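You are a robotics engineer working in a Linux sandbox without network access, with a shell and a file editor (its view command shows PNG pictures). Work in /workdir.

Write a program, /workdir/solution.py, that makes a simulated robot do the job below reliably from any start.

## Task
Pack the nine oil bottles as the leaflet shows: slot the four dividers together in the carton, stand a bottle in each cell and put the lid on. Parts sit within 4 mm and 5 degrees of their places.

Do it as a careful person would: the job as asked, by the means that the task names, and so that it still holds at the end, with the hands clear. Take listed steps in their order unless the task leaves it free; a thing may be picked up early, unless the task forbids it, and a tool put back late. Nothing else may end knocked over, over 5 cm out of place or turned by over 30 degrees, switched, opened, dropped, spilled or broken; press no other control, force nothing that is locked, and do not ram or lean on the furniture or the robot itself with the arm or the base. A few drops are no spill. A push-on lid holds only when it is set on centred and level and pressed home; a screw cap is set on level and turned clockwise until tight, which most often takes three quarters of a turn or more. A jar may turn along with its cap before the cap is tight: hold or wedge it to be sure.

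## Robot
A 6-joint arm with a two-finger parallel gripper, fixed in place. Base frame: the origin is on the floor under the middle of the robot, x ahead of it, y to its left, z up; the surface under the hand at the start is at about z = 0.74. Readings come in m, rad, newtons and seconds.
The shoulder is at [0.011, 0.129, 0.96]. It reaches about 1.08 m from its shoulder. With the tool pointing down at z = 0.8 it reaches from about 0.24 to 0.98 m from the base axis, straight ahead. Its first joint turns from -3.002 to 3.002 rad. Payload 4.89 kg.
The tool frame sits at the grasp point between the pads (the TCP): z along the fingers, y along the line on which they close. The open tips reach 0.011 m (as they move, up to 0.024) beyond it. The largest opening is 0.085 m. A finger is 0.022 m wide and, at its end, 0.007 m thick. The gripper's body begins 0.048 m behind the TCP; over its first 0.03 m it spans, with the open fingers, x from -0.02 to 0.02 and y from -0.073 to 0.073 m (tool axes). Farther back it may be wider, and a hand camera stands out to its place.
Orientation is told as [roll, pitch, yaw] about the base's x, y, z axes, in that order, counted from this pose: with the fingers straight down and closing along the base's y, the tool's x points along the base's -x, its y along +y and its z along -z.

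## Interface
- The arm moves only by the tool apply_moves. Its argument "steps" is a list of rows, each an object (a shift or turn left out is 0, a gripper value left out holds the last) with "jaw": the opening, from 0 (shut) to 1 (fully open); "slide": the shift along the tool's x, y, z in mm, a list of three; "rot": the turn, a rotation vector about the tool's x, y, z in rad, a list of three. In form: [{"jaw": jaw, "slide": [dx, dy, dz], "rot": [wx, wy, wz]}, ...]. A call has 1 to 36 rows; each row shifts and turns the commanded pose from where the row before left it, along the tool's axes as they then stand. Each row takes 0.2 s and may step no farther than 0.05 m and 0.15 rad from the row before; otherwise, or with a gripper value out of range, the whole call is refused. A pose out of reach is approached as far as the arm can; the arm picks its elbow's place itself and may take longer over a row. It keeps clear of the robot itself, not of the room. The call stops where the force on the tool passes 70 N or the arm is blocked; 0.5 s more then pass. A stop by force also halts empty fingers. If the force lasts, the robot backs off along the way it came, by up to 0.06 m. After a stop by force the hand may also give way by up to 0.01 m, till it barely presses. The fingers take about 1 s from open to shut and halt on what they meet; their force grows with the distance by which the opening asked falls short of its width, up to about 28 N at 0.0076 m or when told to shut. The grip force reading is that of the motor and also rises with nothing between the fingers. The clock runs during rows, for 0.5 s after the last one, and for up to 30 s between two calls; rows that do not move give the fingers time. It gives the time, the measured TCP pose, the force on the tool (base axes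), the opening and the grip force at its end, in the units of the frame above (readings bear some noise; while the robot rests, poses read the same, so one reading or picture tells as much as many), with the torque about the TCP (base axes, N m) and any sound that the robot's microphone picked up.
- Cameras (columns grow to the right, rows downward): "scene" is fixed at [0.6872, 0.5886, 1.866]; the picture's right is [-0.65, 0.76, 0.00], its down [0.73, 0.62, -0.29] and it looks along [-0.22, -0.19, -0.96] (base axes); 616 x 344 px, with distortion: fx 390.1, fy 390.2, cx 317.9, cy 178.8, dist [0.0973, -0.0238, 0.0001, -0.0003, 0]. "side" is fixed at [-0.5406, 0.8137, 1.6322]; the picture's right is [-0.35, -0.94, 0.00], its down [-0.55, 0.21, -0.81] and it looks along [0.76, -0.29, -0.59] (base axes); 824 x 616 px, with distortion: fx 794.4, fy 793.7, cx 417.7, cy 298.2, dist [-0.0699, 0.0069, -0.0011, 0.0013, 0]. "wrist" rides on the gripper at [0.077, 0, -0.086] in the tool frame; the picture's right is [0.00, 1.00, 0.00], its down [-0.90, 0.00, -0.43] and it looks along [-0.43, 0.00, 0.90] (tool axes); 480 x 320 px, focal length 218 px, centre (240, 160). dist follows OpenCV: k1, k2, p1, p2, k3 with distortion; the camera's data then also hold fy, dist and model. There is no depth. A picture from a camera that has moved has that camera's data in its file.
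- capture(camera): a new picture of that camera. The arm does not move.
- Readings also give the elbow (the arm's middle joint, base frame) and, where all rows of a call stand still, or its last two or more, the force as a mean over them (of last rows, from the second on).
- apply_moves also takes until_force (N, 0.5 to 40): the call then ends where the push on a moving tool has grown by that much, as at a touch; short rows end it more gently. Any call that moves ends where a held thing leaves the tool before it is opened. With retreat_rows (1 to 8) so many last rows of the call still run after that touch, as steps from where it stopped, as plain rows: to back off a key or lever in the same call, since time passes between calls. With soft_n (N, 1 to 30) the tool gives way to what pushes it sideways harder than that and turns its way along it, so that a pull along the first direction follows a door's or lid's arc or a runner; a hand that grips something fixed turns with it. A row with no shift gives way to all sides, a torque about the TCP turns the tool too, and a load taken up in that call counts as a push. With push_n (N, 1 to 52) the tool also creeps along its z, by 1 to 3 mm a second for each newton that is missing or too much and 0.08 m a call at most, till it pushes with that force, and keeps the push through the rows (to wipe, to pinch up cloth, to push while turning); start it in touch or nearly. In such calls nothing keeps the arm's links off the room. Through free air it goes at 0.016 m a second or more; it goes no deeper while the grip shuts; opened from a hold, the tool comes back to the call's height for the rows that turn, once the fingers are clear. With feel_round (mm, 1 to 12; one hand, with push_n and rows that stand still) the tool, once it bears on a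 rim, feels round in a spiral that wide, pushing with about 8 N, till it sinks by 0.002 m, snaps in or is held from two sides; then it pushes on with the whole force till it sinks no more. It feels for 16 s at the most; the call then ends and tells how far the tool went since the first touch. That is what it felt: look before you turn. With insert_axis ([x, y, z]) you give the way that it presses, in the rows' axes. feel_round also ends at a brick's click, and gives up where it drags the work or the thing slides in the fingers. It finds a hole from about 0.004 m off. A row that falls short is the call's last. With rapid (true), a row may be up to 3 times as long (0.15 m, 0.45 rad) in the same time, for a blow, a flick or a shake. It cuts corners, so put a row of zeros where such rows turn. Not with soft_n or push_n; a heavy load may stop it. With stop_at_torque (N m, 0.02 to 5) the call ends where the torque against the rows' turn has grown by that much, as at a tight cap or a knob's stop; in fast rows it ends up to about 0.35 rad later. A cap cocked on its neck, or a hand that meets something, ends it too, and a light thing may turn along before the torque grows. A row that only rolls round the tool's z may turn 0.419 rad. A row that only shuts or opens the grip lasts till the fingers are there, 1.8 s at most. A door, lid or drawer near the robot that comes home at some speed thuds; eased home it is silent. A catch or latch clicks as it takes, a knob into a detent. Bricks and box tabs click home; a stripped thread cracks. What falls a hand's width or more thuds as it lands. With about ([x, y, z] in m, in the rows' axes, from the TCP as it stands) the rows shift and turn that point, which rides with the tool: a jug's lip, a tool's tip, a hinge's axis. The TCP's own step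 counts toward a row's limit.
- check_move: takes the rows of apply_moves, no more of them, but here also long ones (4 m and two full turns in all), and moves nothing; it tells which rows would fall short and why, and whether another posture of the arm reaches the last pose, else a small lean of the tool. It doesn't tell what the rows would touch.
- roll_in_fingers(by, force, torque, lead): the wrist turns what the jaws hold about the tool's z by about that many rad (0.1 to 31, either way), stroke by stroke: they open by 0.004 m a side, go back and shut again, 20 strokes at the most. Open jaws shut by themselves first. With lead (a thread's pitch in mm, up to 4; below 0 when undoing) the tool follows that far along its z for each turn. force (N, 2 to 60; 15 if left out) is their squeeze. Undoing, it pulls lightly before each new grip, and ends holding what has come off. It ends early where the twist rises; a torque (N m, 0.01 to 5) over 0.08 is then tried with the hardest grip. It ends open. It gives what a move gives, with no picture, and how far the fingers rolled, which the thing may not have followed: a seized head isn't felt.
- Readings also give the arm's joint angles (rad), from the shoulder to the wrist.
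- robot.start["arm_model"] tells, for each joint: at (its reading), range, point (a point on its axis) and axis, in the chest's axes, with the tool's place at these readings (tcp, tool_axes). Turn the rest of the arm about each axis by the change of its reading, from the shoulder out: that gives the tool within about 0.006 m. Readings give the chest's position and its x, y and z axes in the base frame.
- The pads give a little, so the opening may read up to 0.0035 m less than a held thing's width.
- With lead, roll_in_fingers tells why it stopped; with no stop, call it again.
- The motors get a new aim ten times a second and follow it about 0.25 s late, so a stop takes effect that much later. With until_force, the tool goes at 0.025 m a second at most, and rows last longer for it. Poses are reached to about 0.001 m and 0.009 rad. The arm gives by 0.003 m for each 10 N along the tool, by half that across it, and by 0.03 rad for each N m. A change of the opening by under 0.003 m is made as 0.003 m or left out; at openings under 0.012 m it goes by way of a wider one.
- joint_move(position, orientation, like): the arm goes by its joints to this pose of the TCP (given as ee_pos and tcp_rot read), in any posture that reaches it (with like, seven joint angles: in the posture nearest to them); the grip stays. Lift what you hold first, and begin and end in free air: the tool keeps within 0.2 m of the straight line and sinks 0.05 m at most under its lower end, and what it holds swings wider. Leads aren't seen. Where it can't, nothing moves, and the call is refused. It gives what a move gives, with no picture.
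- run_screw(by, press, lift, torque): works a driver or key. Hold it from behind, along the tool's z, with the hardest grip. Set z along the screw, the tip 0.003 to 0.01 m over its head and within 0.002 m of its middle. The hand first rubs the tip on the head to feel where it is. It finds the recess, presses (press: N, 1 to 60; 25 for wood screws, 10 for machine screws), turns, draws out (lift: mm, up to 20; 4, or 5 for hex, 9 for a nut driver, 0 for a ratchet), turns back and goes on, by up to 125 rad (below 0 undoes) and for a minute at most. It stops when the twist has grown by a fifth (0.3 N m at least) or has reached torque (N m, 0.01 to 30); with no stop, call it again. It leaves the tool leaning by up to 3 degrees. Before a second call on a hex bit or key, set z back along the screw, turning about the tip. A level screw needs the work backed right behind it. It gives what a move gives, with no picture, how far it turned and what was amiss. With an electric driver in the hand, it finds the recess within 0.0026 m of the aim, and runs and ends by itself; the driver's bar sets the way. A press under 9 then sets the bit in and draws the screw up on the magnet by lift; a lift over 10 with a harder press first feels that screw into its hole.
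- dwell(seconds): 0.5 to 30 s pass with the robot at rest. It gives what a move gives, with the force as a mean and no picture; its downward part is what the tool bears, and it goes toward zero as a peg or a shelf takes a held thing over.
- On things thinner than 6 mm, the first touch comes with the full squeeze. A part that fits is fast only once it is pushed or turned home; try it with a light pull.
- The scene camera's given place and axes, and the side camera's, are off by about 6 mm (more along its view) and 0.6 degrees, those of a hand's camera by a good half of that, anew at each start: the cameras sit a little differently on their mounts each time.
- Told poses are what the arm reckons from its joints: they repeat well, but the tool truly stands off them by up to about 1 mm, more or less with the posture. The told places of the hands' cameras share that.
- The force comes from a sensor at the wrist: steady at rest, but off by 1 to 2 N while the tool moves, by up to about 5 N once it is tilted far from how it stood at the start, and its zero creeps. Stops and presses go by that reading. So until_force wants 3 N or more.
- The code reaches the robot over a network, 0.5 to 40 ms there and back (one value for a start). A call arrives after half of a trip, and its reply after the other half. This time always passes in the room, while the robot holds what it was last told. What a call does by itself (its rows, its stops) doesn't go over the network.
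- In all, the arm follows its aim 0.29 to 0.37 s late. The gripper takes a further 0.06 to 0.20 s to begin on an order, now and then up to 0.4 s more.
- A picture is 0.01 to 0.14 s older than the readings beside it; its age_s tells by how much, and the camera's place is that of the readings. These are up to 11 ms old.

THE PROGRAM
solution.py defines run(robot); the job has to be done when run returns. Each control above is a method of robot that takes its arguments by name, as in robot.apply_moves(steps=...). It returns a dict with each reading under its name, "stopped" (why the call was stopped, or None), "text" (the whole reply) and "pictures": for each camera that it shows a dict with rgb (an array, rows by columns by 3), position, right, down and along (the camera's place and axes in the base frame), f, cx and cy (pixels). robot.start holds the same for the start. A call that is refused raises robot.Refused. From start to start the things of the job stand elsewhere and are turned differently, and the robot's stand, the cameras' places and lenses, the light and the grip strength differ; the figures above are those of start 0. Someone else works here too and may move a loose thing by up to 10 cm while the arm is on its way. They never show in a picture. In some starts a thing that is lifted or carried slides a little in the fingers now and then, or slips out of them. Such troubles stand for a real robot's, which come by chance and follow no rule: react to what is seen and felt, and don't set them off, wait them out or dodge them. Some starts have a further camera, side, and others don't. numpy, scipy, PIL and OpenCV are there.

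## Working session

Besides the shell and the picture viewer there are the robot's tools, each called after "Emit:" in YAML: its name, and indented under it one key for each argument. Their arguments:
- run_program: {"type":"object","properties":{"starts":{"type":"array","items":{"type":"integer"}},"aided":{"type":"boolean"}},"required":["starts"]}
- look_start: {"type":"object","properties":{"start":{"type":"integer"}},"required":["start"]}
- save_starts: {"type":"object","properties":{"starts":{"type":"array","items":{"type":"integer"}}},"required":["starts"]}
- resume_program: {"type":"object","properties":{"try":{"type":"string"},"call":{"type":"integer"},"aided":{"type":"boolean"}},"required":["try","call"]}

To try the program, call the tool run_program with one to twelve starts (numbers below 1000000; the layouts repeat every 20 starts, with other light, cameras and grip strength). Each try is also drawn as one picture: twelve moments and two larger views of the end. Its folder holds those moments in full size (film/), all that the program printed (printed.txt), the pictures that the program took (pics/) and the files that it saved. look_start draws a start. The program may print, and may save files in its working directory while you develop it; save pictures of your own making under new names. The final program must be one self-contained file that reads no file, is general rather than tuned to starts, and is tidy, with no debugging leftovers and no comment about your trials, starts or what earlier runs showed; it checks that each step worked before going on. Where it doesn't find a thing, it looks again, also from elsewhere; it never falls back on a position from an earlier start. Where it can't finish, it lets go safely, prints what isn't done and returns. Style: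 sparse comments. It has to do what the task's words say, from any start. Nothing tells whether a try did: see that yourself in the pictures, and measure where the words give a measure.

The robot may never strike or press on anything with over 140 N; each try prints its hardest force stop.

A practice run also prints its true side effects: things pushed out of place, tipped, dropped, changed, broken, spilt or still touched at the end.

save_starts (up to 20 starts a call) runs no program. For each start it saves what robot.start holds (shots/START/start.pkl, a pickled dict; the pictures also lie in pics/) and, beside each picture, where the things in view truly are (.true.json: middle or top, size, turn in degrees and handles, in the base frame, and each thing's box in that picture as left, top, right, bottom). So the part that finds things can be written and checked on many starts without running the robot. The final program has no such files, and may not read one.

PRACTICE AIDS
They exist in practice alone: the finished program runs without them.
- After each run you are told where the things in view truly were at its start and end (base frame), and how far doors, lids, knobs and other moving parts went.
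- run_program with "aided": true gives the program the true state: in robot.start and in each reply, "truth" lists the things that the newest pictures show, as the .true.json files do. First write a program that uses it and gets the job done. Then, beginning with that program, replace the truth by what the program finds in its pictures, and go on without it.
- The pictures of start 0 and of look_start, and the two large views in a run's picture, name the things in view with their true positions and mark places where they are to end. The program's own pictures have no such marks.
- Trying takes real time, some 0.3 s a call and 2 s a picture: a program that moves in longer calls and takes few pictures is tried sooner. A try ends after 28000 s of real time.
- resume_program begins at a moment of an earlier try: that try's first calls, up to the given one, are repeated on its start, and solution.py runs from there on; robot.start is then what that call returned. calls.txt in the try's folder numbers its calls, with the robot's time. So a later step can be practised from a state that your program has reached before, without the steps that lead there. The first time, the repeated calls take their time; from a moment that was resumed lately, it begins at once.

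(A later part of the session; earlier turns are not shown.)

```bash
cd /workdir && ls && wc -l src/*.py && cat dev/build.sh && cat dev/tail.py && cat dev/rep.sh
```

```text
__pycache__
dev
pics
runs
shots
solution.py
src
start0
v
  108 src/10_base.py
  174 src/20_view.py
  177 src/30_fit.py
  178 src/40_arm.py
  117 src/50_parts.py
   93 src/60_eyes.py
  113 src/65_scene.py
  403 src/70_job.py
 1363 total
#!/bin/bash
cd /workdir; cat src/*.py > solution.py; if [ "$1" = dev ]; then cat dev/tail.py >> solution.py; fi; python -m py_compile solution.py && wc -l solution.py

# ---- development harness
import pickle, time, traceback
np.set_printoptions(precision=1, suppress=True, linewidth=220)
LOG = []
OUT = open('out.txt', 'a', buffering=1)
def say(*a, end='\n'): print(*a, end=end, file=OUT)
class Spy:
    def __init__(s, robot): s.r = robot; s.start = robot.start; s.last = robot.start; s.Refused = robot.Refused; s.truth = robot.start.get('truth', []); s.n = 0
    def apply_moves(s, **k):
        s.n += 1; r = s.r.apply_moves(**k); s.last = {a: b for a, b in r.items() if a != 'pictures'}
        snd = [l for l in r['text'].split('\n') if 'sound' in l or 'heard' in l or 'reach' in l]
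        if r['stopped'] and 'changed by as much' not in r['stopped'] or snd: say(f'  <call {s.n} STOP', r['stopped'], r['ee_pos'], r['grip_width'], snd, '>')
        return r
    def capture(s, camera):
        s.n += 1; r = s.r.capture(camera=camera); s.truth = r.get('truth', [])
        tag = '/'.join(f.name for f in traceback.extract_stack() if f.name in ('calibrate survey note_stand find_carton approach pick hold_over square_up take_stock lid_is_on draw_carton_in stand_up'.split()))
        LOG.append((f'{SPY.step} {tag}', r, s.last, SPY.job.eyes.mount, s.n)); return r
NAMES = {'fallen bottle': 'oil bottle', 'bottle': 'oil bottle', 'lid': 'carton lid', 'carton': 'bottle carton'}
def err(kind, pose):
    ts = [t for t in SPY.truth if t['name'] == NAMES.get(kind.name, kind.name)]
    if not ts or pose is None: return ''
    c = apply(pose, [0, 0, .023 if kind is FALLEN_KIND else ts[0]['size'][2] / 2]); t = min(ts, key=lambda t: norm(c - t['centre']))
    return '%s' % np.round(pose[:3, :3].T @ (c - t['centre']) * 1000).astype(int) + (f't{t["tilt"]}' if t['tilt'] else '')
def hook(cls, name, after):
    f = getattr(cls, name)
    def g(s, *a, **k):
        try: r = f(s, *a, **k)
        except Failed as e:
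            if name == 'advance': say('\n  FAILED', e, 'pic', len(LOG), 'call', SPY.n)
            raise
        after(s, r, *a, **k); return r
    setattr(cls, name, g)
_fit = fit
SUP = []
def fit(*a, **k):
    r = _fit(*a, **k); SUP.append(r.support); return r
def conf(s, r, view, kind, pose, need=LIKELY, **k):
    if need != SURE and not any(f.name == 'take_stock' for f in traceback.extract_stack()): say(f'{kind.name[:2]}{max(SUP[-2:]):.2f}' + (err(kind, r) if r is not None else '!'), end=' ')
hook(Eyes, 'confirm', conf)
def inh(s, r, view, kind, held):
    d = '' if r is None else np.round((inv(held) @ r @ np.r_[inv(held)[:3, 3], 1] - np.r_[inv(held)[:3, 3], 1])[:3] * 1000).astype(int)
    say(f'H{max(SUP):.2f}' + ('!' if r is None else (f'd{d}' if abs(d).max() > 2 else '') + (f'a{np.degrees(lean(s.tool(view) @ r)):.0f}' if lean(s.tool(view) @ r) > .026 else '') + err(kind, s.tool(view) @ r)), end=' ')
_ih = Eyes.in_hand
def ih(s, *a): SUP.clear(); return _ih(s, *a)
Eyes.in_hand = ih
hook(Eyes, 'in_hand', inh)
hook(Eyes, 'stand', lambda s, r, *a: say(f'stand{r[0]:.2f}', end=' '))
hook(Eyes, 'calibrate', lambda s, r, *a: say(f'cal{SUP[-1]:.2f}', (inv(MOUNT) @ s.mount)[:3, 3] * 1000, rotvec(inv(MOUNT) @ s.mount) * 1000, '%.4f' % s.table, end=' '))
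hook(Scene, 'survey', lambda s, r, w: say('survey', dict(Counter(p.kind.name[:2] for p in s.loose)), end=' '))
hook(Job, 'check_hold', lambda s, r: s.part.kind in DIVIDER_KINDS and say('H' + err(s.part.kind, s.arm.pose @ s.held), end=' '))
hook(Job, 'choose', lambda s, r, *a: say(f'c{r[1].cost:.1f}/{np.degrees(lean(r[1].grasp @ DOWN)):.0f}', end=' '))
hook(Job, 'lower', lambda s, r, *a: say(f'dz{r * 1000:.1f}', end=' '))
hook(Job, 'pressed_home', lambda s, r, *a: say(f'press{r * 1000:.1f}', end=' '))
hook(Job, 'lid_is_on', lambda s, r: say(f'lid{SUP[-1]:.2f}', r, end=' '))
hook(Job, 'take_stock', lambda s, r: say('\nstock', len(s.scene.packed), end=' '))
hook(Job, 'advance', lambda *a: None)
_su = Job.stand_up
def su(s): SPY.step = 'up'; say(f'\nup@{len(LOG)}/{SPY.n}', end=' '); return _su(s)
Job.stand_up = su
_pack = Job.pack
def pack(s, step):
    SPY.step = f'{step.kind.name[:2]}{len(s.scene.packed)}'; say(f'\n{SPY.step}@{len(LOG)}/{SPY.n}', end=' '); return _pack(s, step)
Job.pack = pack
_init = Job.__init__
def init(s, robot): SPY.job = s; _init(s, robot)
Job.__init__ = init
_run = run
def run(robot):
    global SPY
    SPY = Spy(robot); SPY.step = 'start'
    try: _run(SPY)
    finally:
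        say('\nend', SPY.last['time'], 'cpu %.0f' % time.process_time()); pickle.dump((robot.start, LOG), open('log.pkl', 'wb'))
#!/bin/bash
# rep.sh RUN [all]: prints anything unusual
for d in /workdir/runs/$1_*; do 
if [ "$2" = all ]; then echo "== $(basename $d)"; cut -c1-600 $d/out.txt | head -40; else python3 - $d <<'P'
import sys,re,os
L=open(sys.argv[1]+'/out.txt').read().split('\n')
print('==',os.path.basename(sys.argv[1]),L[0][:8],[l for l in L if l.startswith('end')])
for l in L[1:70]:
    n=len(re.findall(r'dz',l)); 
    if not l.strip() or l.startswith('end') or l.startswith('stock 13'): continue
    sup=[float(x) for x in re.findall(r'(?:H|ca|lo|cr|bo|li|lid)(\d\.\d\d)',l)]
    big=re.search(r'\[[^\]]*([3-9]|\d\d)[^\]]*\]',l) or re.search(r't([2-9]|\d\d)',l.replace('start',''))
    dz=[abs(float(x)) for x in re.findall(r'(?:dz|press)(-?\d+\.\d)',l)]
    if l[:2] in('bo','li','lo','cr') and n==(2 if l[:2] in('lo','cr') else 1) and len(re.findall(r' c\d',l))==1 and '!' not in l and not big and min(sup)>=.36 and max(dz)<2.5: continue
    print(l[:600])
P
fi; done
```

```bash
cd /workdir && cat src/10_base.py src/20_view.py src/30_fit.py
```

```text
"""Packs nine oil bottles: dividers into the carton, a bottle into each cell, lid on.

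Poses are 4 x 4 matrices in the base frame, lengths in metres. A part's frame has its
origin in the middle of its underside, x along its length and z up.
"""
from collections import Counter, namedtuple
from contextlib import suppress
from copy import copy
from dataclasses import dataclass
from functools import cache, cached_property, partial
from itertools import product

import cv2
import numpy as np
from scipy.linalg import eigh
from scipy.spatial.transform import Rotation

inv, norm = np.linalg.inv, np.linalg.norm
X, Y, Z = np.eye(3)

TABLE = 0.74
CARTON = np.array([0.091, 0.084, 0.072])  # half length, half width, height
WALL, FLOOR, PITCH = 0.003, 0.004, 0.055
PAD_FACE, PAD_TOP = 0.081, 0.066
LONG = np.array([0.087, 0.0015, 0.064])
CROSS = np.array([0.080, 0.0015, 0.064])
STAND_FLOOR, STAND_PITCH = 0.006, 0.034
LID = np.array([0.096, 0.089, 0.070])
HANDLE = np.array([0.051, 0.0068, 0.099])
HANDLE_UNDERSIDE = 0.089
BODY_RADIUS, CAP_RADIUS = 0.023, 0.0135
BODY_TOP, CAP_FOOT, BOTTLE_TOP = 0.054, 0.089, 0.108
SHOULDER_PROFILE = [(0.023, 0.045), (0.023, 0.0545), (0.0205, 0.062), (0.0155, 0.07)]
CAP_PROFILE = [(0.0135, 0.089), (0.0135, 0.107), (0.0128, 0.108)]


class Failed(Exception):
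    """A step did not work."""


# ---------------------------------------------------------------- geometry

def move(v):
    T = np.eye(4)
    T[:3, 3] = v
    return T


def turn(v):
    T = np.eye(4)
    T[:3, :3] = cv2.Rodrigues(np.array(v, float))[0]
    return T


def nudge(x):
    return move(x[:3]) @ turn(x[3:6])


def rotvec(T):
    return Rotation.from_matrix(T[:3, :3]).as_rotvec()


def apply(T, points):
    return np.asarray(points) @ T[:3, :3].T + T[:3, 3]


def unit(v):
    return v / np.maximum(norm(v, axis=-1, keepdims=True), 1e-12)


def wrap(angle, period=2 * np.pi):
    return (angle + period / 2) % period - period / 2


def heading(T):
    return np.arctan2(T[1, 0], T[0, 0])


def standing(xy, z, yaw=0.0):
    return move([xy[0], xy[1], z]) @ turn(Z * yaw)


def apart(A, B):
    """Level distance between two poses."""
    return norm(A[:2, 3] - B[:2, 3])


def lean(T):
    return np.arccos(np.clip(T[2, 2], -1, 1))


def corners(size, foot=0.0):
    return np.array(list(product((-size[0], size[0]), (-size[1], size[1]), (foot, size[2]))))


def ring(radius, z, count=16):
    a = np.linspace(0, 2 * np.pi, count, endpoint=False)
    return np.c_[radius * np.cos(a), radius * np.sin(a), np.full(count, z)]


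def ramp(value, low, high):
    return np.clip((value - low) / (high - low), 0, 1)


DOWN = turn(Y * np.pi)
LAID = move([BOTTLE_TOP / 2, 0, BODY_RADIUS]) @ turn(-Y * np.pi / 2)  # a bottle in the frame of a fallen one
MOUNT = move([0.0768, 0, -0.0865]) @ turn([-0.3488, -0.3488, 1.5424])


# ---------------------------------------------------------------- pictures

class View:
    """A picture with its camera."""

    def __init__(self, picture):
        self.raw = picture["rgb"].astype(np.float32)
        axes = np.array([picture[k] for k in ("right", "down", "along")]).T
        self.pose = move(picture["position"])
        self.pose[:3, :3] = Rotation.from_matrix(axes).as_matrix()
        self.focal = np.array([picture["f"], picture.get("fy", picture["f"])])
        self.centre = np.array([picture["cx"], picture["cy"]]) - 0.5
        self.dist = picture.get("dist")
        self.free = np.zeros(self.raw.shape[:2], np.float32)
        self.free[2:-2, 2:-2] = 1

    def pixels(self, local):
        """Pixels of points given in the camera's frame."""
        xy = np.clip(local[..., :2] / np.maximum(local[..., 2:], 1e-3), -1.6, 1.6)
        if self.dist is not None:
            r2 = (xy * xy).sum(-1, keepdims=True)
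            xy = xy * (1 + self.dist[0] * r2 + self.dist[1] * r2 * r2)
        return xy * self.focal + self.centre

    def project(self, points):
        return self.pixels(apply(inv(self.pose), points))

    def shifted(self, mount):
        other = copy(self)
        other.pose, other.rgb = self.pose @ mount, self.rgb
        return other

    def without(self, bodies):
        """This view less the outlines of some convex bodies, each given as points."""
        other = self.shifted(np.eye(4))
        other.free = self.free.copy()
        for points in bodies:
            hull = cv2.convexHull(np.round(self.project(points)).astype(np.int32))
            cv2.fillConvexPoly(other.free, hull, 0)
            cv2.polylines(other.free, [hull], True, 0, 3)
        return other

    def sees(self, points):
        return sample(self.free, self.project(points)[None])[0] > 0.99

    @cached_property
    def rgb(self):
        """The picture with colour and brightness balanced on the teal table."""
        r, g, b = np.moveaxis(cv2.blur(self.raw, (5, 5)) + 1, 2, 0)
        teal = (r < 0.83 * g) & (b < 1.25 * g) & (b > 0.75 * g) & (g > 45)
        if teal.mean() < 0.04:
            return self.raw
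        level = np.median(g[teal])
        cast = np.array([np.median((r / g)[teal]) / 0.67, 1, np.median((b / g)[teal]) / 1.02])
        return self.raw * (np.clip(100 / level, 0.7, 1.5) / cast**0.8).astype(np.float32)

    @cached_property
    def classes(self):
        r, g, b = np.moveaxis(np.log(cv2.GaussianBlur(self.rgb, (0, 0), 0.6) + 4), 2, 0)
        warm, blue = r - g, b - g
        lit = ramp(g, 3.0, 3.5)
        red = ramp(warm, 0.42, 0.6)
        yellow = ramp(blue, -0.55, -0.75) * ramp(g, 3.7, 4.1) * (1 - red)
        brown = ramp(warm, 0.04, 0.13) * (1 - red) * (1 - yellow) * lit
        pink = brown * ramp(blue + 0.5 * warm, -0.12, 0.0) * ramp(warm, 0.12, 0.2)
        return {
            "table": ramp(warm, -0.12, -0.25),
            "card": brown * ramp(blue, -0.1, -0.2),
            "carton": brown,
            "pink": pink,
            "yellow": yellow,
            "red": red,
            "pale": ramp(np.abs(warm - 0.02), 0.17, 0.1) * ramp(blue, -0.24, -0.16) * ramp(g, 3.7, 4.1),
            "white": ramp(np.abs(warm), 0.17, 0.1) * ramp(blue, -0.24, -0.14) * ramp(g, 4.4, 4.7),
            "ridge": ramp(cv2.morphologyEx(r, cv2.MORPH_TOPHAT, np.ones((9, 9))), 0.1, 0.5) * lit,
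        }


def sample(image, uv, method=cv2.INTER_LINEAR):
    return cv2.remap(image, uv.astype(np.float32), None, method)


# ---------------------------------------------------------------- finding parts by their colours

# A pattern is a list of level patches (colour, height, x, y, half length, half width, weight).

def both_ends(colour, z, x, y, half_x, half_y, weight):
    return [(colour, z, s * x, s * y, half_x, half_y, weight / 2) for s in (1, -1)]


def surround(colour, z, size, weight, gap=0.007, half=0.005):
    return (both_ends(colour, z, size[0] + gap, 0, half, size[1], weight / 2)
            + both_ends(colour, z, 0, size[1] + gap, size[0], half, weight / 2))


def box_pattern(colour, size):
    pattern = []
    for z in (0, size[2]):
        pattern += surround(colour, z, size, 0.5, gap=-0.005, half=0.004)
        pattern += surround(colour, z, size, -0.3)
    return pattern


LID_PATTERN = (box_pattern("card", LID)
               + both_ends("card", LID[2], 0, 0.055, 0.08, 0.025, 0.4)
               + [("white", HANDLE[2], 0, 0, 0.047, 0.004, 0.6)])

CARTON_PATTERN = (box_pattern("carton", CARTON)
                  + both_ends("pink", PAD_TOP, 0.0835, 0, 0.003, 0.07, 0.7)
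                  + [("table", CARTON[2], 0, 0, 0.08, 0.07, -0.6),
                     ("white", CARTON[2], 0, 0, 0.08, 0.07, -0.6)])

BOTTLE_PATTERN = [("yellow", BOTTLE_TOP, 0, 0, 0.01, 0.01, 0.5),
                  ("yellow", CAP_FOOT, 0, 0, 0.01, 0.01, 0.5),
                  ("table", BODY_TOP, 0, 0, 0.015, 0.015, -0.5),
                  ("white", BODY_TOP, 0, 0, 0.015, 0.015, -0.5)]

FALLEN_PATTERN = [("yellow", 0.028, -0.0445, 0, 0.007, 0.009, 0.5),
                  ("red", 0.032, -0.012, 0, 0.008, 0.01, 0.3),
                  ("table", 0.03, 0.027, 0, 0.024, 0.02, -0.8),
                  ("table", 0.023, 0.02, 0.033, 0.03, 0.003, 0.1),
                  ("table", 0.023, 0.02, -0.033, 0.03, 0.003, 0.1)]


def stand_pattern(sizes):
    """The top edges of dividers that stand side by side, the first one at the origin."""
    patches = []
    for slot, size in enumerate(sizes):
        y, z, length = slot * STAND_PITCH, STAND_FLOOR + size[2], size[0]
        patches += [("ridge", z, 0, y, length, 0, 0.8),
                    ("card" if size is LONG else "pale", z, 0, y, length, 0.002, 0.3)]
        for s in (1, -1):
            patches += [("ridge", z, 0, y + s * 0.006, length, 0, -0.4),
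                        ("ridge", z, s * (length - 0.006), y, 0.005, 0, 0.1),
                        ("ridge", z, s * (length + 0.007), y, 0.005, 0, -0.1)]
    return [(*patch[:6], patch[6] / len(sizes)) for patch in patches]


def search(view, pattern, table, centre, reach, cell, yaws, count=1, spacing=0.04):
    """The best places of a pattern within reach of centre, as (score, xy, yaw)."""
    size = max(np.hypot(abs(p[2]) + p[4], abs(p[3]) + p[5]) for p in pattern)
    inner = int(reach / cell)
    outer = inner + int(size / cell) + 2
    steps = np.arange(-outer, outer + 1) * cell
    grid = np.stack(np.meshgrid(steps, steps), -1) + centre
    planes = {}
    for colour, z in {p[:2] for p in pattern}:
        uv = view.project(np.dstack([grid, np.full(grid.shape[:2], table + z)]))
        planes[colour, z] = sample(((view.classes[colour] - 0.2) * view.free).astype(np.float32), uv) + 0.2

    core = slice(outer - inner, outer + inner + 1)
    offsets = grid[core, core] - centre
    penalty = 10 * (norm(offsets, axis=2) > reach)
    found = []
    for yaw in yaws:
        M = cv2.getRotationMatrix2D((outer, outer), np.degrees(yaw), 1)
        turned = {key: cv2.warpAffine(plane, M, plane.shape) for key, plane in planes.items()}
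        means = cache(lambda key, *half: cv2.blur(turned[key], [2 * int(h / cell) + 1 for h in half]))
        score = -penalty.astype(np.float32)
        for colour, z, x, y, half_x, half_y, weight in pattern:
            mean = means((colour, z), half_x, half_y)
            i, j = round(y / cell), round(x / cell)
            score += weight * mean[core.start + i:core.stop + i, core.start + j:core.stop + j]
        for _ in range(count):
            _, best, _, (j, i) = cv2.minMaxLoc(score)
            found.append((best, centre + turn(Z * yaw)[:2, :2] @ offsets[i, j], yaw))
            cv2.circle(score, (j, i), int(spacing / cell), -10, -1)
    kept = []
    for hit in sorted(found, key=lambda h: -h[0]):
        if len(kept) < count and all(norm(hit[1] - k[1]) > spacing for k in kept):
            kept.append(hit)
    return kept



# ---------------------------------------------------------------- measuring parts by their edges

# A model gives, for the eye's place in the part's frame, rows of (point, tangent, outward, colour):
# the colour signal falls as one crosses the edge outward.

RED, GREEN, BLUE = np.eye(3)
WARM, YELLOW = RED - GREEN, GREEN - BLUE


def edge(a, b, outward, colour, count):
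    s = (np.arange(count)[:, None] + 0.5) / count
    way = np.subtract(b, a)
    return np.c_[a + s * way, np.tile(np.r_[way, outward, colour], (count, 1))]


def side(axis, sign, size, z, colour, count, extent=0.9, facing=1):
    """One side of a level rectangle; axis is the one that it is square to."""
    middle = np.eye(3)[axis] * sign * size[axis] + Z * z
    half = np.eye(3)[1 - axis] * size[1 - axis] * extent
    return edge(middle - half, middle + half, np.eye(3)[axis] * sign * facing, colour, count)


SIDES = list(product((0, 1), (1, -1)))


def carton_edges(eye):
    rows = []
    for axis, sign in SIDES:
        beyond = sign * eye[axis] - CARTON[axis]
        rows.append(side(axis, sign, CARTON, CARTON[2], RED, 28))
        if axis == 1 or beyond < -0.04:
            rows.append(side(axis, sign, CARTON - WALL, CARTON[2], RED, 24, 0.85, -1))
        if axis == 0:
            rows.append(side(axis, sign, (PAD_FACE, 0.07), PAD_TOP, RED, 14, facing=-1))
        if beyond > 0.025:
            rows.append(side(axis, sign, CARTON, 0, WARM, 12))
    return np.vstack(rows)


def lid_edges(eye):
    rows = []
    for axis, sign in SIDES:
        beyond = sign * eye[axis] - LID[axis]
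        rows.append(side(axis, sign, LID, LID[2], RED if beyond > 0.003 else WARM, 28))
        if beyond > 0.02:
            rows.append(side(axis, sign, LID, 0, WARM, 14))
        facing = sign * eye[axis] > HANDLE[axis]
        if axis == 1:
            rows.append(side(axis, sign, HANDLE, HANDLE_UNDERSIDE if facing else HANDLE[2], BLUE, 10, 0.7))
        elif not facing:
            rows.append(side(axis, sign, HANDLE, HANDLE[2], BLUE, 3, 0.5))
    return np.vstack(rows)


def divider_edges(size, eye):
    colour = RED + WARM / 2
    rows = [side(0, sign, size, size[2], colour, 4, 0.4) for sign in (1, -1)]
    for sign, (x, half, count) in product((1, -1), ((-0.056, 0.022, 10), (0, 0.02, 8), (0.056, 0.022, 14))):
        grazing = 0 < sign * eye[1] - size[1] < 0.01
        middle = np.array([x, sign * size[1], 0 if grazing else size[2]])
        rows.append(edge(middle - X * half, middle + X * half, sign * Y, colour, count))
    return np.vstack(rows)


def outline(points, eye, colour, count, behind=None):
    """The outline of a convex body, less what another convex body hides of it."""
    middle = points.mean(0)
    along = unit(middle - eye)
    across = np.linalg.svd(along[None])[2][1:]

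    def flat(p):
        return (1000 * ((p - eye) @ across.T) / ((p - eye) @ along)[:, None]).astype(np.float32)

    hull = points[cv2.convexHull(flat(points), returnPoints=False)[:, 0]]
    hull = np.vstack([hull, hull[:1]])
    length = np.r_[0, np.cumsum(norm(np.diff(flat(hull), axis=0), axis=1))]
    at = (np.arange(count) + 0.5) / count * length[-1]
    spots = np.column_stack([np.interp(at, length, c) for c in hull.T])
    tangents = np.diff(hull, axis=0)[np.searchsorted(length, at) - 1]
    rows = np.c_[spots, tangents, spots - middle, np.tile(colour, (count, 1))]
    if behind is None:
        return rows
    cover = cv2.convexHull(flat(behind))
    return rows[[cv2.pointPolygonTest(cover, tuple(map(float, p)), True) < -8 for p in flat(spots)]]


SHOULDER = np.vstack([ring(r, z, 48) for r, z in SHOULDER_PROFILE])
CAP = np.vstack([ring(r, z, 48) for r, z in CAP_PROFILE])


def cap_edges(eye):
    return outline(CAP, eye, YELLOW, 40)


def bottle_edges(eye):
    return np.vstack([cap_edges(eye), outline(SHOULDER, eye, WARM - GREEN, 40, behind=CAP)])


def fallen_edges(eye):
    body, neck = np.r_[ring(BODY_RADIUS, 0.001, 48), SHOULDER], np.r_[ring(CAP_RADIUS, 0.066), CAP]
    return np.vstack([outline(apply(LAID, CAP), eye, YELLOW, 30),
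                      outline(apply(LAID, body), eye, WARM, 60, behind=apply(LAID, neck))])


def find_edges(view, model, pose, window):
    """Looks up to so many pixels across each model edge.

    Returns the model points in view, their normals in the picture, the edge pixels
    and which of those are clear edges.
    """
    T = inv(view.pose) @ pose
    rows = model(inv(T)[:3, 3])
    rows = rows[view.sees(apply(pose, rows[:, :3]))]
    point, tangent, outward, colour = np.split(rows, 4, axis=1)
    if not len(rows):
        return point, point[:, :2], point[:, :2], np.zeros(0, bool)
    uv = view.pixels(apply(T, point))
    along = unit(view.pixels(apply(T, point + 1e-4 * unit(tangent))) - uv)
    normal = along[:, ::-1] * (1, -1)
    normal *= np.sign(((view.pixels(apply(T, point + 1e-4 * unit(outward))) - uv) * normal).sum(1))[:, None]

    steps = np.arange(-window - 1, window + 1.01, 0.25)
    across = uv[:, None] + steps[:, None] * normal[:, None]
    profile = sum(sample(view.rgb, across + s * along[:, None], cv2.INTER_CUBIC) for s in (-1, 0, 1)) / 3
    signal = (profile * colour[:, None]).sum(2)
    fall, steps = signal[:, :-6] - signal[:, 6:], steps[3:-3]
    peak = (fall[:, 1:-1] >= fall[:, :-2]) & (fall[:, 1:-1] > fall[:, 2:])
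    merit = peak * np.clip(fall[:, 1:-1], 0, None)**0.5 * (1 - 0.4 * (steps[1:-1] / window)**2)
    i, k = np.arange(len(uv)), merit.argmax(1) + 1
    before, best, after = fall[i, k - 1], fall[i, k], fall[i, k + 1]
    offset = steps[k] + 0.125 * np.clip((before - after) / np.minimum(before - 2 * best + after, -1e-6), -2, 2)
    return point, normal, uv + offset[:, None] * normal, peak[i, k - 1] & (best > 5)


Fit = namedtuple("Fit", "pose support mount")


def fit(views, model, guess, spread, windows=(5, 3, 1.5), pivot=(0, 0, 0), mount_spread=(0,) * 6):
    """Fits a part's pose to the edges in some views, and with mount_spread the camera's mount too.

    spread tells how far the part may be shifted and turned about the pivot. The support is the
    share of edge points that agree, for the way of moving the part where that share is least.
    """
    sigma = np.r_[spread, mount_spread]
    free = np.flatnonzero(sigma)
    sigma, x = sigma[free], np.zeros(12)

    def posed(x):
        return guess @ move(pivot) @ nudge(x[:6]) @ inv(move(pivot)), nudge(x[6:])

    def misses(x, found):
        pose, mount = posed(x)
        return np.concatenate([((v.pixels(apply(inv(v.pose @ mount) @ pose, point)) - uv) * normal).sum(1)
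                               for v, (point, normal, uv, _) in zip(views, found)])

    for window in windows:
        pose, mount = posed(x)
        found = [find_edges(v.shifted(mount), model, pose, window) for v in views]
        clear = np.concatenate([f[3] for f in found])
        if clear.sum() < 12:
            return Fit(guess, 0.0, np.eye(4))
        miss, start = misses(x, found), x[free]
        slope = np.column_stack([misses(x + 1e-5 * np.eye(12)[i], found) - miss for i in free]) / 1e-5
        for scale in np.geomspace(1.5 * window, window / 2, 6):
            left = miss + slope @ (x[free] - start)
            weighted = slope.T * clear / (1 + (left / scale)**2)**2 / (0.5 * window)**2
            x[free] -= np.linalg.solve(weighted @ slope + np.diag(sigma**-2.0),
                                       weighted @ left + x[free] / sigma**2)

    agree = clear & (np.abs(misses(x, found)) < 0.8)
    loose = slope[:, (free < 6) & (sigma >= np.where(free < 3, 0.003, 0.03))]
    everything = loose.T @ loose + 1e-3 * np.eye(loose.shape[1])
    support = eigh(loose[agree].T @ loose[agree], everything, eigvals_only=True)[0]
    pose, mount = posed(x)
    return Fit(pose, min(support, agree.mean()), mount)
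```

```bash
cd /workdir && cat src/40_arm.py src/50_parts.py src/60_eyes.py src/65_scene.py
```

```text
# ---------------------------------------------------------------- the arm

def line(A, B, step, swing=0.1):
    """Poses along the straight way from A to B."""
    shift, rotation = B[:3, 3] - A[:3, 3], rotvec(inv(A) @ B)
    count = int(np.ceil(max(norm(shift) / step, norm(rotation) / swing, 1)))
    return [move(shift * s) @ A @ turn(rotation * s) for s in np.arange(1, count + 1) / count]


def raised(T, height):
    return move(Z * height) @ T


def backed(T, distance):
    return T @ move(-Z * distance)


def slanted(tilt, roll=0.0):
    """The tool pointing down, tipped so that its camera rises, then rolled about x."""
    return turn(X * roll) @ turn(Y * tilt) @ DOWN


def spin_and_tilt(T):
    """Splits a tool's orientation into a turn about the vertical and a level rotation vector."""
    x, y, z, w = Rotation.from_matrix((T @ DOWN)[:3, :3]).as_quat()
    spin = 2 * np.arctan2(z, w)
    return spin, rotvec(turn(-Z * spin) @ T @ DOWN)


def fingertip(opening):
    """How far the fingers reach beyond the TCP."""
    return np.sqrt(0.0575**2 - (opening / 2 - 0.005)**2) - 0.033


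def hand_boxes(opening):
    """The hand as boxes (low corner, high corner) in the tool's frame."""
    half, tip = opening / 2, fingertip(opening)
    boxes = [((-0.02, -0.073, -0.078), (0.02, 0.073, -0.048)),
             ((-0.04, -0.045, -0.19), (0.04, 0.045, -0.078)),
             ((-0.06, -0.06, -0.3), (0.06, 0.06, -0.19)),
             ((0.04, -0.02, -0.115), (0.1, 0.02, -0.078))]
    for s in (1, -1):
        boxes += [((-0.011, s * half, tip - 0.04), (0.011, s * (half + 0.008), tip)),
                  ((-0.011, s * half, tip - 0.04), (0.011, s * (half + 0.013), tip - 0.014)),
                  ((-0.0135, s * half, -0.05), (0.0135, s * (half + 0.031), tip - 0.043)),
                  ((-0.02, s * half, -0.05), (0.02, s * (half + 0.014), tip - 0.048))]
    return boxes


@cache
def hand_points(opening):
    return np.array([point for low, high in hand_boxes(opening) for point in product(
        *[np.linspace(a, b, min(int(abs(b - a) / 0.012) + 2, 7)) for a, b in zip(low, high)])])


def clearance(points, solids):
    """Least distance to upright prisms (pose, (half length, half width, height), corner radius)."""
    least = np.inf
    for pose, size, radius in solids:
        local = apply(inv(pose), points)
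        out = np.abs(local[:, :2]) - size[:2]
        side = norm(np.maximum(out, 0), axis=1) + np.minimum(out.max(1), 0) - radius
        out = np.c_[side, local[:, 2] - size[2]]
        least = min(least, (norm(np.maximum(out, 0), axis=1) + np.minimum(out.max(1), 0)).min())
    return least


EMPTY_HEIGHT = 0.18  # of the TCP over the table, when the empty hand travels
CARRY_HEIGHT = 0.138  # of the underside of a carried part


class Arm:
    UPPER, FORE, SIDE, WRIST, TOOL = 0.425, 0.392, 0.134, 0.1, 0.242
    SPAN = 0.085

    def __init__(self, robot):
        self.robot = robot
        self.base = np.add(robot.start["chest position"], robot.start["arm_model"]["point"][0])
        self.read(robot.start)
        self.aim, self.gain = self.pose, 0.5
        self.safe_height = TABLE + EMPTY_HEIGHT

    def read(self, reply):
        self.pose = move(reply["ee_pos"])
        self.pose[:3, :3] = Rotation.from_euler("xyz", reply["tcp_rot"]).as_matrix() @ DOWN[:3, :3]
        self.opening = reply["grip_width"]
        self.force = np.array(reply["contact_force"])

    def polar(self, T):
        x, y = T[:2, 3] - self.base[:2]
        return np.hypot(x, y), np.arctan2(y, x)

    def outward(self, T):
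        """The yaw at which the hand's camera faces away from the base."""
        return self.polar(T)[1] + np.pi

    def joints(self, T):
        """The first, elbow and last two joint angles for a pose; the elbow is 0 out of reach."""
        z = T[:3, 2]
        wrist = T[:3, 3] - self.TOOL * z - self.base
        first = np.arctan2(wrist[1], wrist[0]) - np.arcsin(min(1, self.SIDE / norm(wrist[:2])))
        across = np.array([-np.sin(first), np.cos(first), 0])
        link = unit(np.cross(z, across))
        reach = wrist - self.WRIST * link - self.SIDE * across
        bend = (reach @ reach - self.UPPER**2 - self.FORE**2) / (2 * self.UPPER * self.FORE)
        return (first, np.arccos(np.clip(bend, -1, 1)), np.arccos(z @ across),
                np.arctan2(T[:3, 1] @ link, -T[:3, 0] @ link))

    def reaches(self, T, bend=0.2):
        _, elbow, wrist, last = self.joints(T)
        return bend < elbow < 2.6 and 0.4 < wrist < 2.74 and abs(last) < 3.02

    def drawn_in(self, T):
        """The pose, brought toward the base until the arm is no longer stretched."""
        inward = move(np.r_[unit(self.base[:2] - T[:2, 3]), 0] * 0.002)
        while self.joints(T)[1] < 0.15 and self.polar(T)[0] > 0.5:
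            T = inward @ T
        return T

    def follow(self, poses, opening=None, **options):
        """Runs through the poses, a row each. Returns why it stopped short, if it did."""
        grip = {} if opening is None else {"jaw": float(opening / self.SPAN)}
        for first in range(0, len(poses), 36):
            way = [self.aim] + poses[first:first + 36]
            steps = [inv(A) @ B for A, B in zip(way, way[1:])]
            reply = self.robot.apply_moves(
                steps=[{"slide": (1000 * S[:3, 3]).tolist(), "rot": rotvec(S).tolist(), **grip}
                       for S in steps], **options)
            self.read(reply)
            self.aim = way[-1]
            if reply["stopped"]:
                self.aim, self.gain = self.pose, 0.5
                return reply["stopped"]
        if norm(self.force) < 4:
            # The commanded pose is never told, so the estimate of it is drawn toward the readings.
            error = inv(self.aim) @ self.pose
            self.aim = self.aim @ nudge(self.gain * np.r_[error[:3, 3], rotvec(error)])
            self.gain = max(self.gain / (1 + self.gain), 0.15)
        return None

    def go(self, T, step=0.02, **options):
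        return self.follow(line(self.aim, T, step), **options)

    def grip(self, opening):
        self.follow([self.aim], opening)
        self.follow([self.aim] * 2)

    def arc(self, A, B):
        """Poses from A to B round the base, turning the way that the last joint allows."""
        (spin, tilt), (end_spin, end_tilt) = spin_and_tilt(A), spin_and_tilt(B)
        start, end = self.joints(A), self.joints(B)
        allowed = (end[0] - start[0]) - (end[3] - start[3])
        first = np.r_[self.polar(A), A[2, 3], spin, tilt]
        last = np.r_[self.polar(B), B[2, 3], spin + allowed + wrap(end_spin - spin - allowed), end_tilt]
        change = np.abs(last - first)
        count = int(max(norm(A[:3, 3] - B[:3, 3]) / 0.03, (change[3] + norm(change[4:])) / 0.12)) + 1
        bow = min(0.25 * change[1] + 0.02 * change[3], 0.1) * ramp(max(first[0], last[0]), 0.5, 0.7)
        poses = []
        for s in (1 - np.cos(np.linspace(0, np.pi, count + 2)[1:])) / 2:
            radius, angle, z, spin, *tilt = first + s * (last - first)
            radius -= 4 * bow * s * (1 - s)
            xy = self.base[:2] + radius * np.array([np.cos(angle), np.sin(angle)])
            poses.append(standing(xy, z, spin) @ turn(tilt) @ DOWN)
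        return poses

    def travel(self, goal, opening=None):
        """Goes to a goal in free air; unless it is close by, at a height that clears everything."""
        if norm(goal[:3, 3] - self.aim[:3, 3]) < 0.01 and norm(rotvec(inv(self.aim) @ goal)) < 0.12:
            way = [self.aim, goal]
        else:
            up, over = (self.drawn_in(raised(T, max(self.safe_height - T[2, 3], 0))) for T in (self.aim, goal))
            way = [self.aim, up] + [self.drawn_in(T) for T in self.arc(up, over)] + [goal]
        poses = [T for A, B in zip(way, way[1:]) if not np.allclose(A, B) for T in line(A, B, 0.04, 0.14)]
        stop = self.follow(poses or [goal], opening)
        if stop:
            raise Failed(f"the arm stopped on its way: {stop}")


# ---------------------------------------------------------------- the parts

@dataclass(eq=False)
class Kind:
    name: str
    size: np.ndarray
    edges: object  # edge model
    solids: list  # for clearance, in the part's frame
    pattern: list = ()  # colour pattern
    period: float = np.pi  # the turn after which it looks the same; 0 if it is round
    grasps: list = ()  # (cost, tool pose in the part's frame)
    opening: float = 0.026
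    widths: tuple = (0, 0)  # what the jaws may read when they hold it
    lift: float = 0.125  # how far straight up it must be able to go
    entry: list = ()  # (pose relative to its seat, length of the rows that lead there)
    push: float = 5.0  # N, at which it has met something

    @property
    def round(self):
        return not self.period


@dataclass(eq=False)
class Part:
    kind: Kind
    pose: np.ndarray


def prism(size, at=(0, 0, 0), radius=0.0):
    return move(at), np.array(size), radius


def straight_entry(*stages):
    return [(move(Z * z), step) for z, step in stages]


def divider_entry(size):
    """One low corner goes in first and finds the wall; then the divider is levelled and lowered."""
    rim, corner = CARTON[2] - FLOOR, X * size[0]
    stages = [(-0.003, 0.008, 0.07, 0.005), (-0.003, -0.007, 0.07, 0.002), (0.002, -0.007, 0.07, 0.002),
              (0.002, -0.008, 0, 0.0015), (0, -0.012, 0, 0.002)]
    return ([(move(corner + (x, 0, rim + z)) @ turn(Y * tilt) @ move(-corner), step) for x, z, tilt, step in stages]
            + straight_entry((0.04, 0.004), (0.026, 0.002), (0.008, 0.004), (-0.012, 0.002)))


def divider_kind(name, size):
    grasps = [(abs(tilt - 0.15) + 80 * back, move(Z * (size[2] - 0.008 + back)) @ slanted(tilt))
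              for tilt in np.radians(range(-15, 45, 5)) for back in (0, 0.004, 0.008, 0.012)]
    return Kind(name, size, partial(divider_edges, size), [prism(size)], grasps=grasps, opening=0.02,
                widths=(0.0012, 0.005), lift=0.09, entry=divider_entry(size), push=15)


def handle_grasps(opening):
    """Square grips of the bar and, for a lid that is out of their reach, grips across its corners."""
    grasps = []
    for tilt, roll in product(np.radians(range(0, 45, 5)), np.radians((0, 22, -22, 30, -30, 37, -37, 44, -44))):
        G = move(Z * (HANDLE[2] + HANDLE_UNDERSIDE) / 2) @ slanted(tilt, roll)
        back = (LID[2] + 0.0025 - apply(G, hand_points(opening))[:, 2].min()) / -G[2, 2]
        grasps.append((2 + 100 * back if roll else abs(tilt - 0.3), backed(G, back)))
    return grasps


CARTON_KIND = Kind(
    "carton", CARTON, carton_edges,
    [prism((0.005, CARTON[1], CARTON[2]), (s * (CARTON[0] - 0.005), 0, 0)) for s in (1, -1)]
    + [prism((CARTON[0], WALL / 2, CARTON[2]), (0, s * (CARTON[1] - WALL / 2), 0)) for s in (1, -1)],
    CARTON_PATTERN, widths=(0.0012, 0.013), lift=0.06)
LONG_KIND = divider_kind("long divider", LONG)
CROSS_KIND = divider_kind("cross divider", CROSS)
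BOTTLE_KIND = Kind(
    "bottle", np.array([BODY_RADIUS, BODY_RADIUS, BOTTLE_TOP]), bottle_edges,
    [prism((0, 0, 0.066), radius=BODY_RADIUS), prism((0, 0, BOTTLE_TOP), radius=CAP_RADIUS)],
    BOTTLE_PATTERN, period=0,
    grasps=[(abs(tilt - 0.33), backed(move(Z * 0.099) @ slanted(tilt), 0.006))
            for tilt in np.radians(range(0, 55, 5))],
    opening=0.043, widths=(0.023, 0.03),
    entry=straight_entry((0.076, 0.005), (0.058, 0.0025), (0.008, 0.005), (-0.012, 0.002)))
FALLEN_KIND = Kind(
    "fallen bottle", np.array([BOTTLE_TOP / 2, BODY_RADIUS, 2 * BODY_RADIUS]), fallen_edges,
    [prism((BOTTLE_TOP / 2, BODY_RADIUS, 2 * BODY_RADIUS))], FALLEN_PATTERN, period=2 * np.pi,
    grasps=[(abs(tilt - 1.05), backed(LAID @ move(Z * 0.04) @ slanted(tilt) @ turn(Z * flip), 0.006))
            for tilt in np.radians(range(45, 140, 5)) for flip in (0, np.pi)],
    opening=0.064, widths=(0.04, 0.05), lift=0.1)
LID_KIND = Kind(
    "lid", LID, lid_edges, [prism(LID), prism(HANDLE)], LID_PATTERN, grasps=handle_grasps(0.026),
    widths=(0.008, 0.02),
    entry=straight_entry((0.072, 0.005), (0.008, 0.003), (-0.012, 0.002)), push=8)
DIVIDER_KINDS = (LONG_KIND, CROSS_KIND)

# A step is a part with its pose in the carton's frame.
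DIVIDER_STEPS = ([Part(LONG_KIND, standing((0, s * PITCH / 2), FLOOR)) for s in (1, -1)]
                 + [Part(CROSS_KIND, standing((s * PITCH / 2, 0), FLOOR, np.pi / 2)) for s in (1, -1)])
BOTTLE_STEPS = [Part(BOTTLE_KIND, standing(xy, FLOOR)) for xy in product((-PITCH, 0, PITCH), repeat=2)]
LID_STEP = Part(LID_KIND, move(Z * (FLOOR + BOTTLE_TOP + WALL + 0.001 - LID[2])))


def solids_of(parts):
    return [(part.pose @ T, size, radius) for part in parts for T, size, radius in part.kind.solids]


def bodies_of(parts):
    """Convex point sets that cover some parts in a picture."""
    bodies = []
    for part in parts:
        if part.kind.round:
            bodies += [apply(part.pose, CAP), apply(part.pose, np.r_[SHOULDER, ring(BODY_RADIUS, 0.02)])]
        else:
            bodies += [apply(pose, corners(size)) for pose, size, _ in solids_of([part])]
    return bodies


def turned_like(pose, like, kind):
    """Of the poses that look the same, the one that is turned most like another."""
    spin = heading(inv(pose) @ like)
    return pose @ turn(Z * (spin if kind.round else spin - wrap(spin, kind.period)))


# ---------------------------------------------------------------- looking

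# How far a part may be shifted and turned from where it is thought to be.
UNCALIBRATED = (0.01, 0.01, 0.006, 0, 0, 0.1)
ON_TABLE = (0.01, 0.01, 0.0006, 0, 0, 0.1)
BETWEEN_FINGERS = (0.002, 0.005, 0.0006, 0, 0, 0.02)
SLIDING = (0.0007, 0.0007, 0.01, 0, 0, 0)
SURE, LIKELY = 0.55, 0.3  # support asked of a new sighting, and of a part that is where it was


class Eyes:
    def __init__(self, robot, arm):
        self.robot, self.arm = robot, arm
        self.mount, self.table, self.spread = MOUNT, TABLE, UNCALIBRATED

    def snap(self):
        """A picture of the hand's camera at rest, less the fingers."""
        self.arm.follow([self.arm.aim])
        view = View(self.robot.capture(camera="wrist")["pictures"]["wrist"])
        tool = view.pose @ inv(MOUNT)
        tool[:3, 3] = self.arm.pose[:3, 3]
        view.pose = tool @ self.mount
        view.free[-15:] = 0
        fingers = [list(product(*zip(*box))) for box in hand_boxes(self.arm.opening)[4:]]
        return view.without([apply(tool, points) for points in fingers])

    def tool(self, view):
        return view.pose @ inv(self.mount)

    def look_at(self, xy, distance, spin=0.2, slope=0.0):
        """Goes where the hand's camera sees a place clear of the fingers, and takes a picture."""
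        target = standing(xy, self.table + 0.06)
        ahead = distance * unit(np.array([0, -0.2, 1]))
        for slope in np.arange(slope, 0.9, 0.05):
            T = turn(Z * self.arm.polar(target)[1]) @ turn(-Y * slope) @ turn(Z * (np.pi + spin)) @ slanted(0.25)
            T = move(target[:3, 3] - apply(T @ MOUNT, ahead)) @ T
            T = raised(T, max(self.arm.safe_height - T[2, 3], 0))
            if self.arm.reaches(T, 0.3):
                break
        self.arm.travel(self.arm.drawn_in(T))
        return self.snap()

    def confirm(self, view, kind, pose, need=LIKELY, edges=None, spread=None):
        """The exact pose of a standing part that is about where it is thought to be, or None."""
        pose = standing(pose[:2, 3], pose[2, 3], heading(pose))
        spread = np.multiply(spread or self.spread, (1, 1, 1, 1, 1, not kind.round))
        fits = [fit([view], edges or kind.edges, pose, spread, windows) for windows in ((3, 1.5), (9, 5, 3, 1.5))]
        best = max(fits, key=lambda f: f.support)
        return best.pose if best.support >= need else None

    def candidates(self, view, kind, centre, reach, count):
        cell, yaws = (0.002, [0]) if kind.round else (0.003, np.arange(0, kind.period, 0.09))
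        hits = search(view, kind.pattern, self.table, centre, reach, cell, yaws, count, 0.025)
        return [standing(xy, self.table, yaw) for score, xy, yaw in hits if score > 0.35]

    def recognise(self, view, kind, centre, reach):
        """Poses of all parts of a kind within reach of a place."""
        poses = []
        for guess in self.candidates(view, kind, centre, reach, 2 if kind is LID_KIND else 12):
            pose = self.confirm(view, kind, guess, SURE)
            if pose is not None and all(apart(pose, other) > 0.02 for other in poses):
                poses.append(pose)
        return poses

    def stand(self, view, kinds, centre, reach):
        """How well some dividers show in their stand, and those dividers."""
        pattern = stand_pattern([kind.size for kind in kinds])
        (score, xy, yaw), = search(view, pattern, self.table, centre, reach, 0.002, np.arange(0, 2 * np.pi, 0.035))
        first = standing(xy, self.table + STAND_FLOOR, yaw)
        return score, [Part(kind, first @ move(Y * slot * STAND_PITCH)) for slot, kind in enumerate(kinds)]

    def calibrate(self, views, carton):
        """Finds the camera's true place on the hand from views of the carton; returns the carton."""
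        result = fit(views, carton_edges, carton, ON_TABLE, (24, 16, 12, 9, 6, 4, 3, 2, 1.5),
                     mount_spread=(0.005,) * 3 + (0.008,) * 3)
        if result.support < 0.65:
            return None
        self.mount, self.table, self.spread = self.mount @ result.mount, result.pose[2, 3], ON_TABLE
        return result.pose

    def in_hand(self, view, kind, gripped):
        """The pose of a held part in the tool's frame, where it may have slid or tipped; or None."""
        tool = self.tool(view)
        guesses = [tool @ gripped @ move(-Z * slid) for slid in np.arange(0, 0.03, 0.005)]
        tipping = (0.003, 0.003, 0.01, 0.06, 0.06, 0 if kind.round else 0.01)
        for spread, need in ((SLIDING, 0.45), (tipping, LIKELY)):
            best = max((fit([view], kind.edges, guess, spread, (6, 3, 1.5), inv(gripped)[:3, 3]) for guess in guesses),
                       key=lambda result: result.support - 8 * abs(result.pose[2, 3] - guesses[0][2, 3]))
            if best.support >= need:
                return inv(tool) @ best.pose
        return None


# ---------------------------------------------------------------- what is where

class Scene:
    """The carton, what is packed in it and what still waits on the table."""

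    def __init__(self, arm, eyes):
        self.arm, self.eyes = arm, eyes
        self.carton = self.home = None
        self.packed, self.loose = [], []
        self.last_seen = {}
        self.spots = []  # where bottles have stood

    def contents(self, carton):
        return [Part(step.kind, carton @ step.pose) for step in self.packed]

    def solids(self, without=None):
        parts = [Part(CARTON_KIND, self.carton)] + self.contents(self.carton) + self.loose
        return solids_of([part for part in parts if part is not without])

    def waiting(self, kind):
        return [part for part in self.loose if part.kind is kind]

    def forget(self, part):
        self.last_seen[part.kind] = part.pose[:2, 3]
        self.loose = [other for other in self.loose if other is not part
                      and not (part.kind in DIVIDER_KINDS and other.kind in DIVIDER_KINDS)]

    def sweep(self, centre):
        """Places to look at, on both sides of a place."""
        angle = self.arm.polar(standing(centre, 0))[1]
        return [self.arm.base[:2] + radius * np.array([np.cos(angle + side), np.sin(angle + side)])
                for radius, side in ((0.7, -0.28), (0.92, -0.28), (0.88, 0.3), (0.7, 0.6), (0.62, 0.2))]

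    def see_carton(self, view, centre=None, reach=0.13):
        """Brings the carton's pose up to date, if the view shows it."""
        known = self.carton
        centre = known[:2, 3] if centre is None else centre

        def guesses():
            if known is not None:
                yield known, LIKELY
            for pose in self.eyes.candidates(view, CARTON_KIND, centre, reach, 2):
                yield (pose if known is None else turned_like(pose, known, CARTON_KIND)), SURE

        for guess, need in guesses():
            pose = self.eyes.confirm(view.without(bodies_of(self.contents(guess))), CARTON_KIND, guess, need)
            if pose is not None:
                self.carton = standing(pose[:2, 3], self.eyes.table, heading(pose))
                if known is None or apart(pose, known) > 0.02:
                    self.home = self.carton
                return True
        return False

    def find_carton(self, centre, distance=0.42):
        for place in [centre] + self.sweep(centre):
            view = self.eyes.look_at(place, distance)
            if self.see_carton(view, place, 0.3):
                return view
            distance = 0.42
        raise Failed("the carton was not found")

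    def calibrate(self, centre):
        for _ in range(3):
            views = [self.find_carton(centre)]
            centre = self.carton[:2, 3]
            views += [self.eyes.look_at(centre, *vantage)
                      for vantage in ((0.24, -1.3), (0.3, 0.2, 0.35), (0.24, 1.7), (0.21, 0.2))]
            carton = self.eyes.calibrate(views, self.carton)
            if carton is not None:
                self.carton = self.home = carton
                return
        raise Failed("the carton could not be measured")

    def note(self, view, kind, centre, reach):
        """Adds the parts of a kind that a view shows on the table."""
        for pose in self.eyes.recognise(view, kind, centre, reach):
            if (np.abs((inv(self.carton) @ pose)[:2, 3]) < CARTON[:2]).all():
                continue
            same = [part for part in self.waiting(kind) if kind is LID_KIND or apart(part.pose, pose) < 0.035]
            if same:
                same[0].pose = turned_like(pose, same[0].pose, kind)
            else:
                self.loose.append(Part(kind, pose))
                if kind is BOTTLE_KIND:
                    self.spots.append(pose)

    def note_stand(self, view, centre, reach):
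        """Adds the dividers, if a view shows their stand and a closer look bears that out."""
        kinds = [step.kind for step in DIVIDER_STEPS if step not in self.packed]
        score, parts = self.eyes.stand(view, kinds, centre, reach)
        if score > 0.6:
            centre = np.mean([part.pose[:2, 3] for part in parts], 0)
            score, parts = self.eyes.stand(self.eyes.look_at(centre, 0.28), kinds, centre, 0.13)
            if score > 0.86:
                self.loose += parts

    def survey(self, wanted):
        """Looks round until it knows of so many waiting parts of each kind, or has looked everywhere."""
        places = [self.last_seen[kind] for kind in wanted if kind in self.last_seen]
        for place in places + self.sweep(self.carton[:2, 3]):
            short = [kind for kind, count in wanted.items() if len(self.waiting(kind)) < count]
            if not short:
                return
            view = self.eyes.look_at(place, 0.4)
            self.note(view, BOTTLE_KIND, place, 0.4)
            if LID_KIND in short:
                self.note(view, LID_KIND, place, 0.3)
            if FALLEN_KIND in short:
                self.note(view.without(bodies_of(self.contents(self.carton))), FALLEN_KIND, place, 0.4)
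            if any(kind in DIVIDER_KINDS for kind in short):
                self.note_stand(view, place, 0.3)
```

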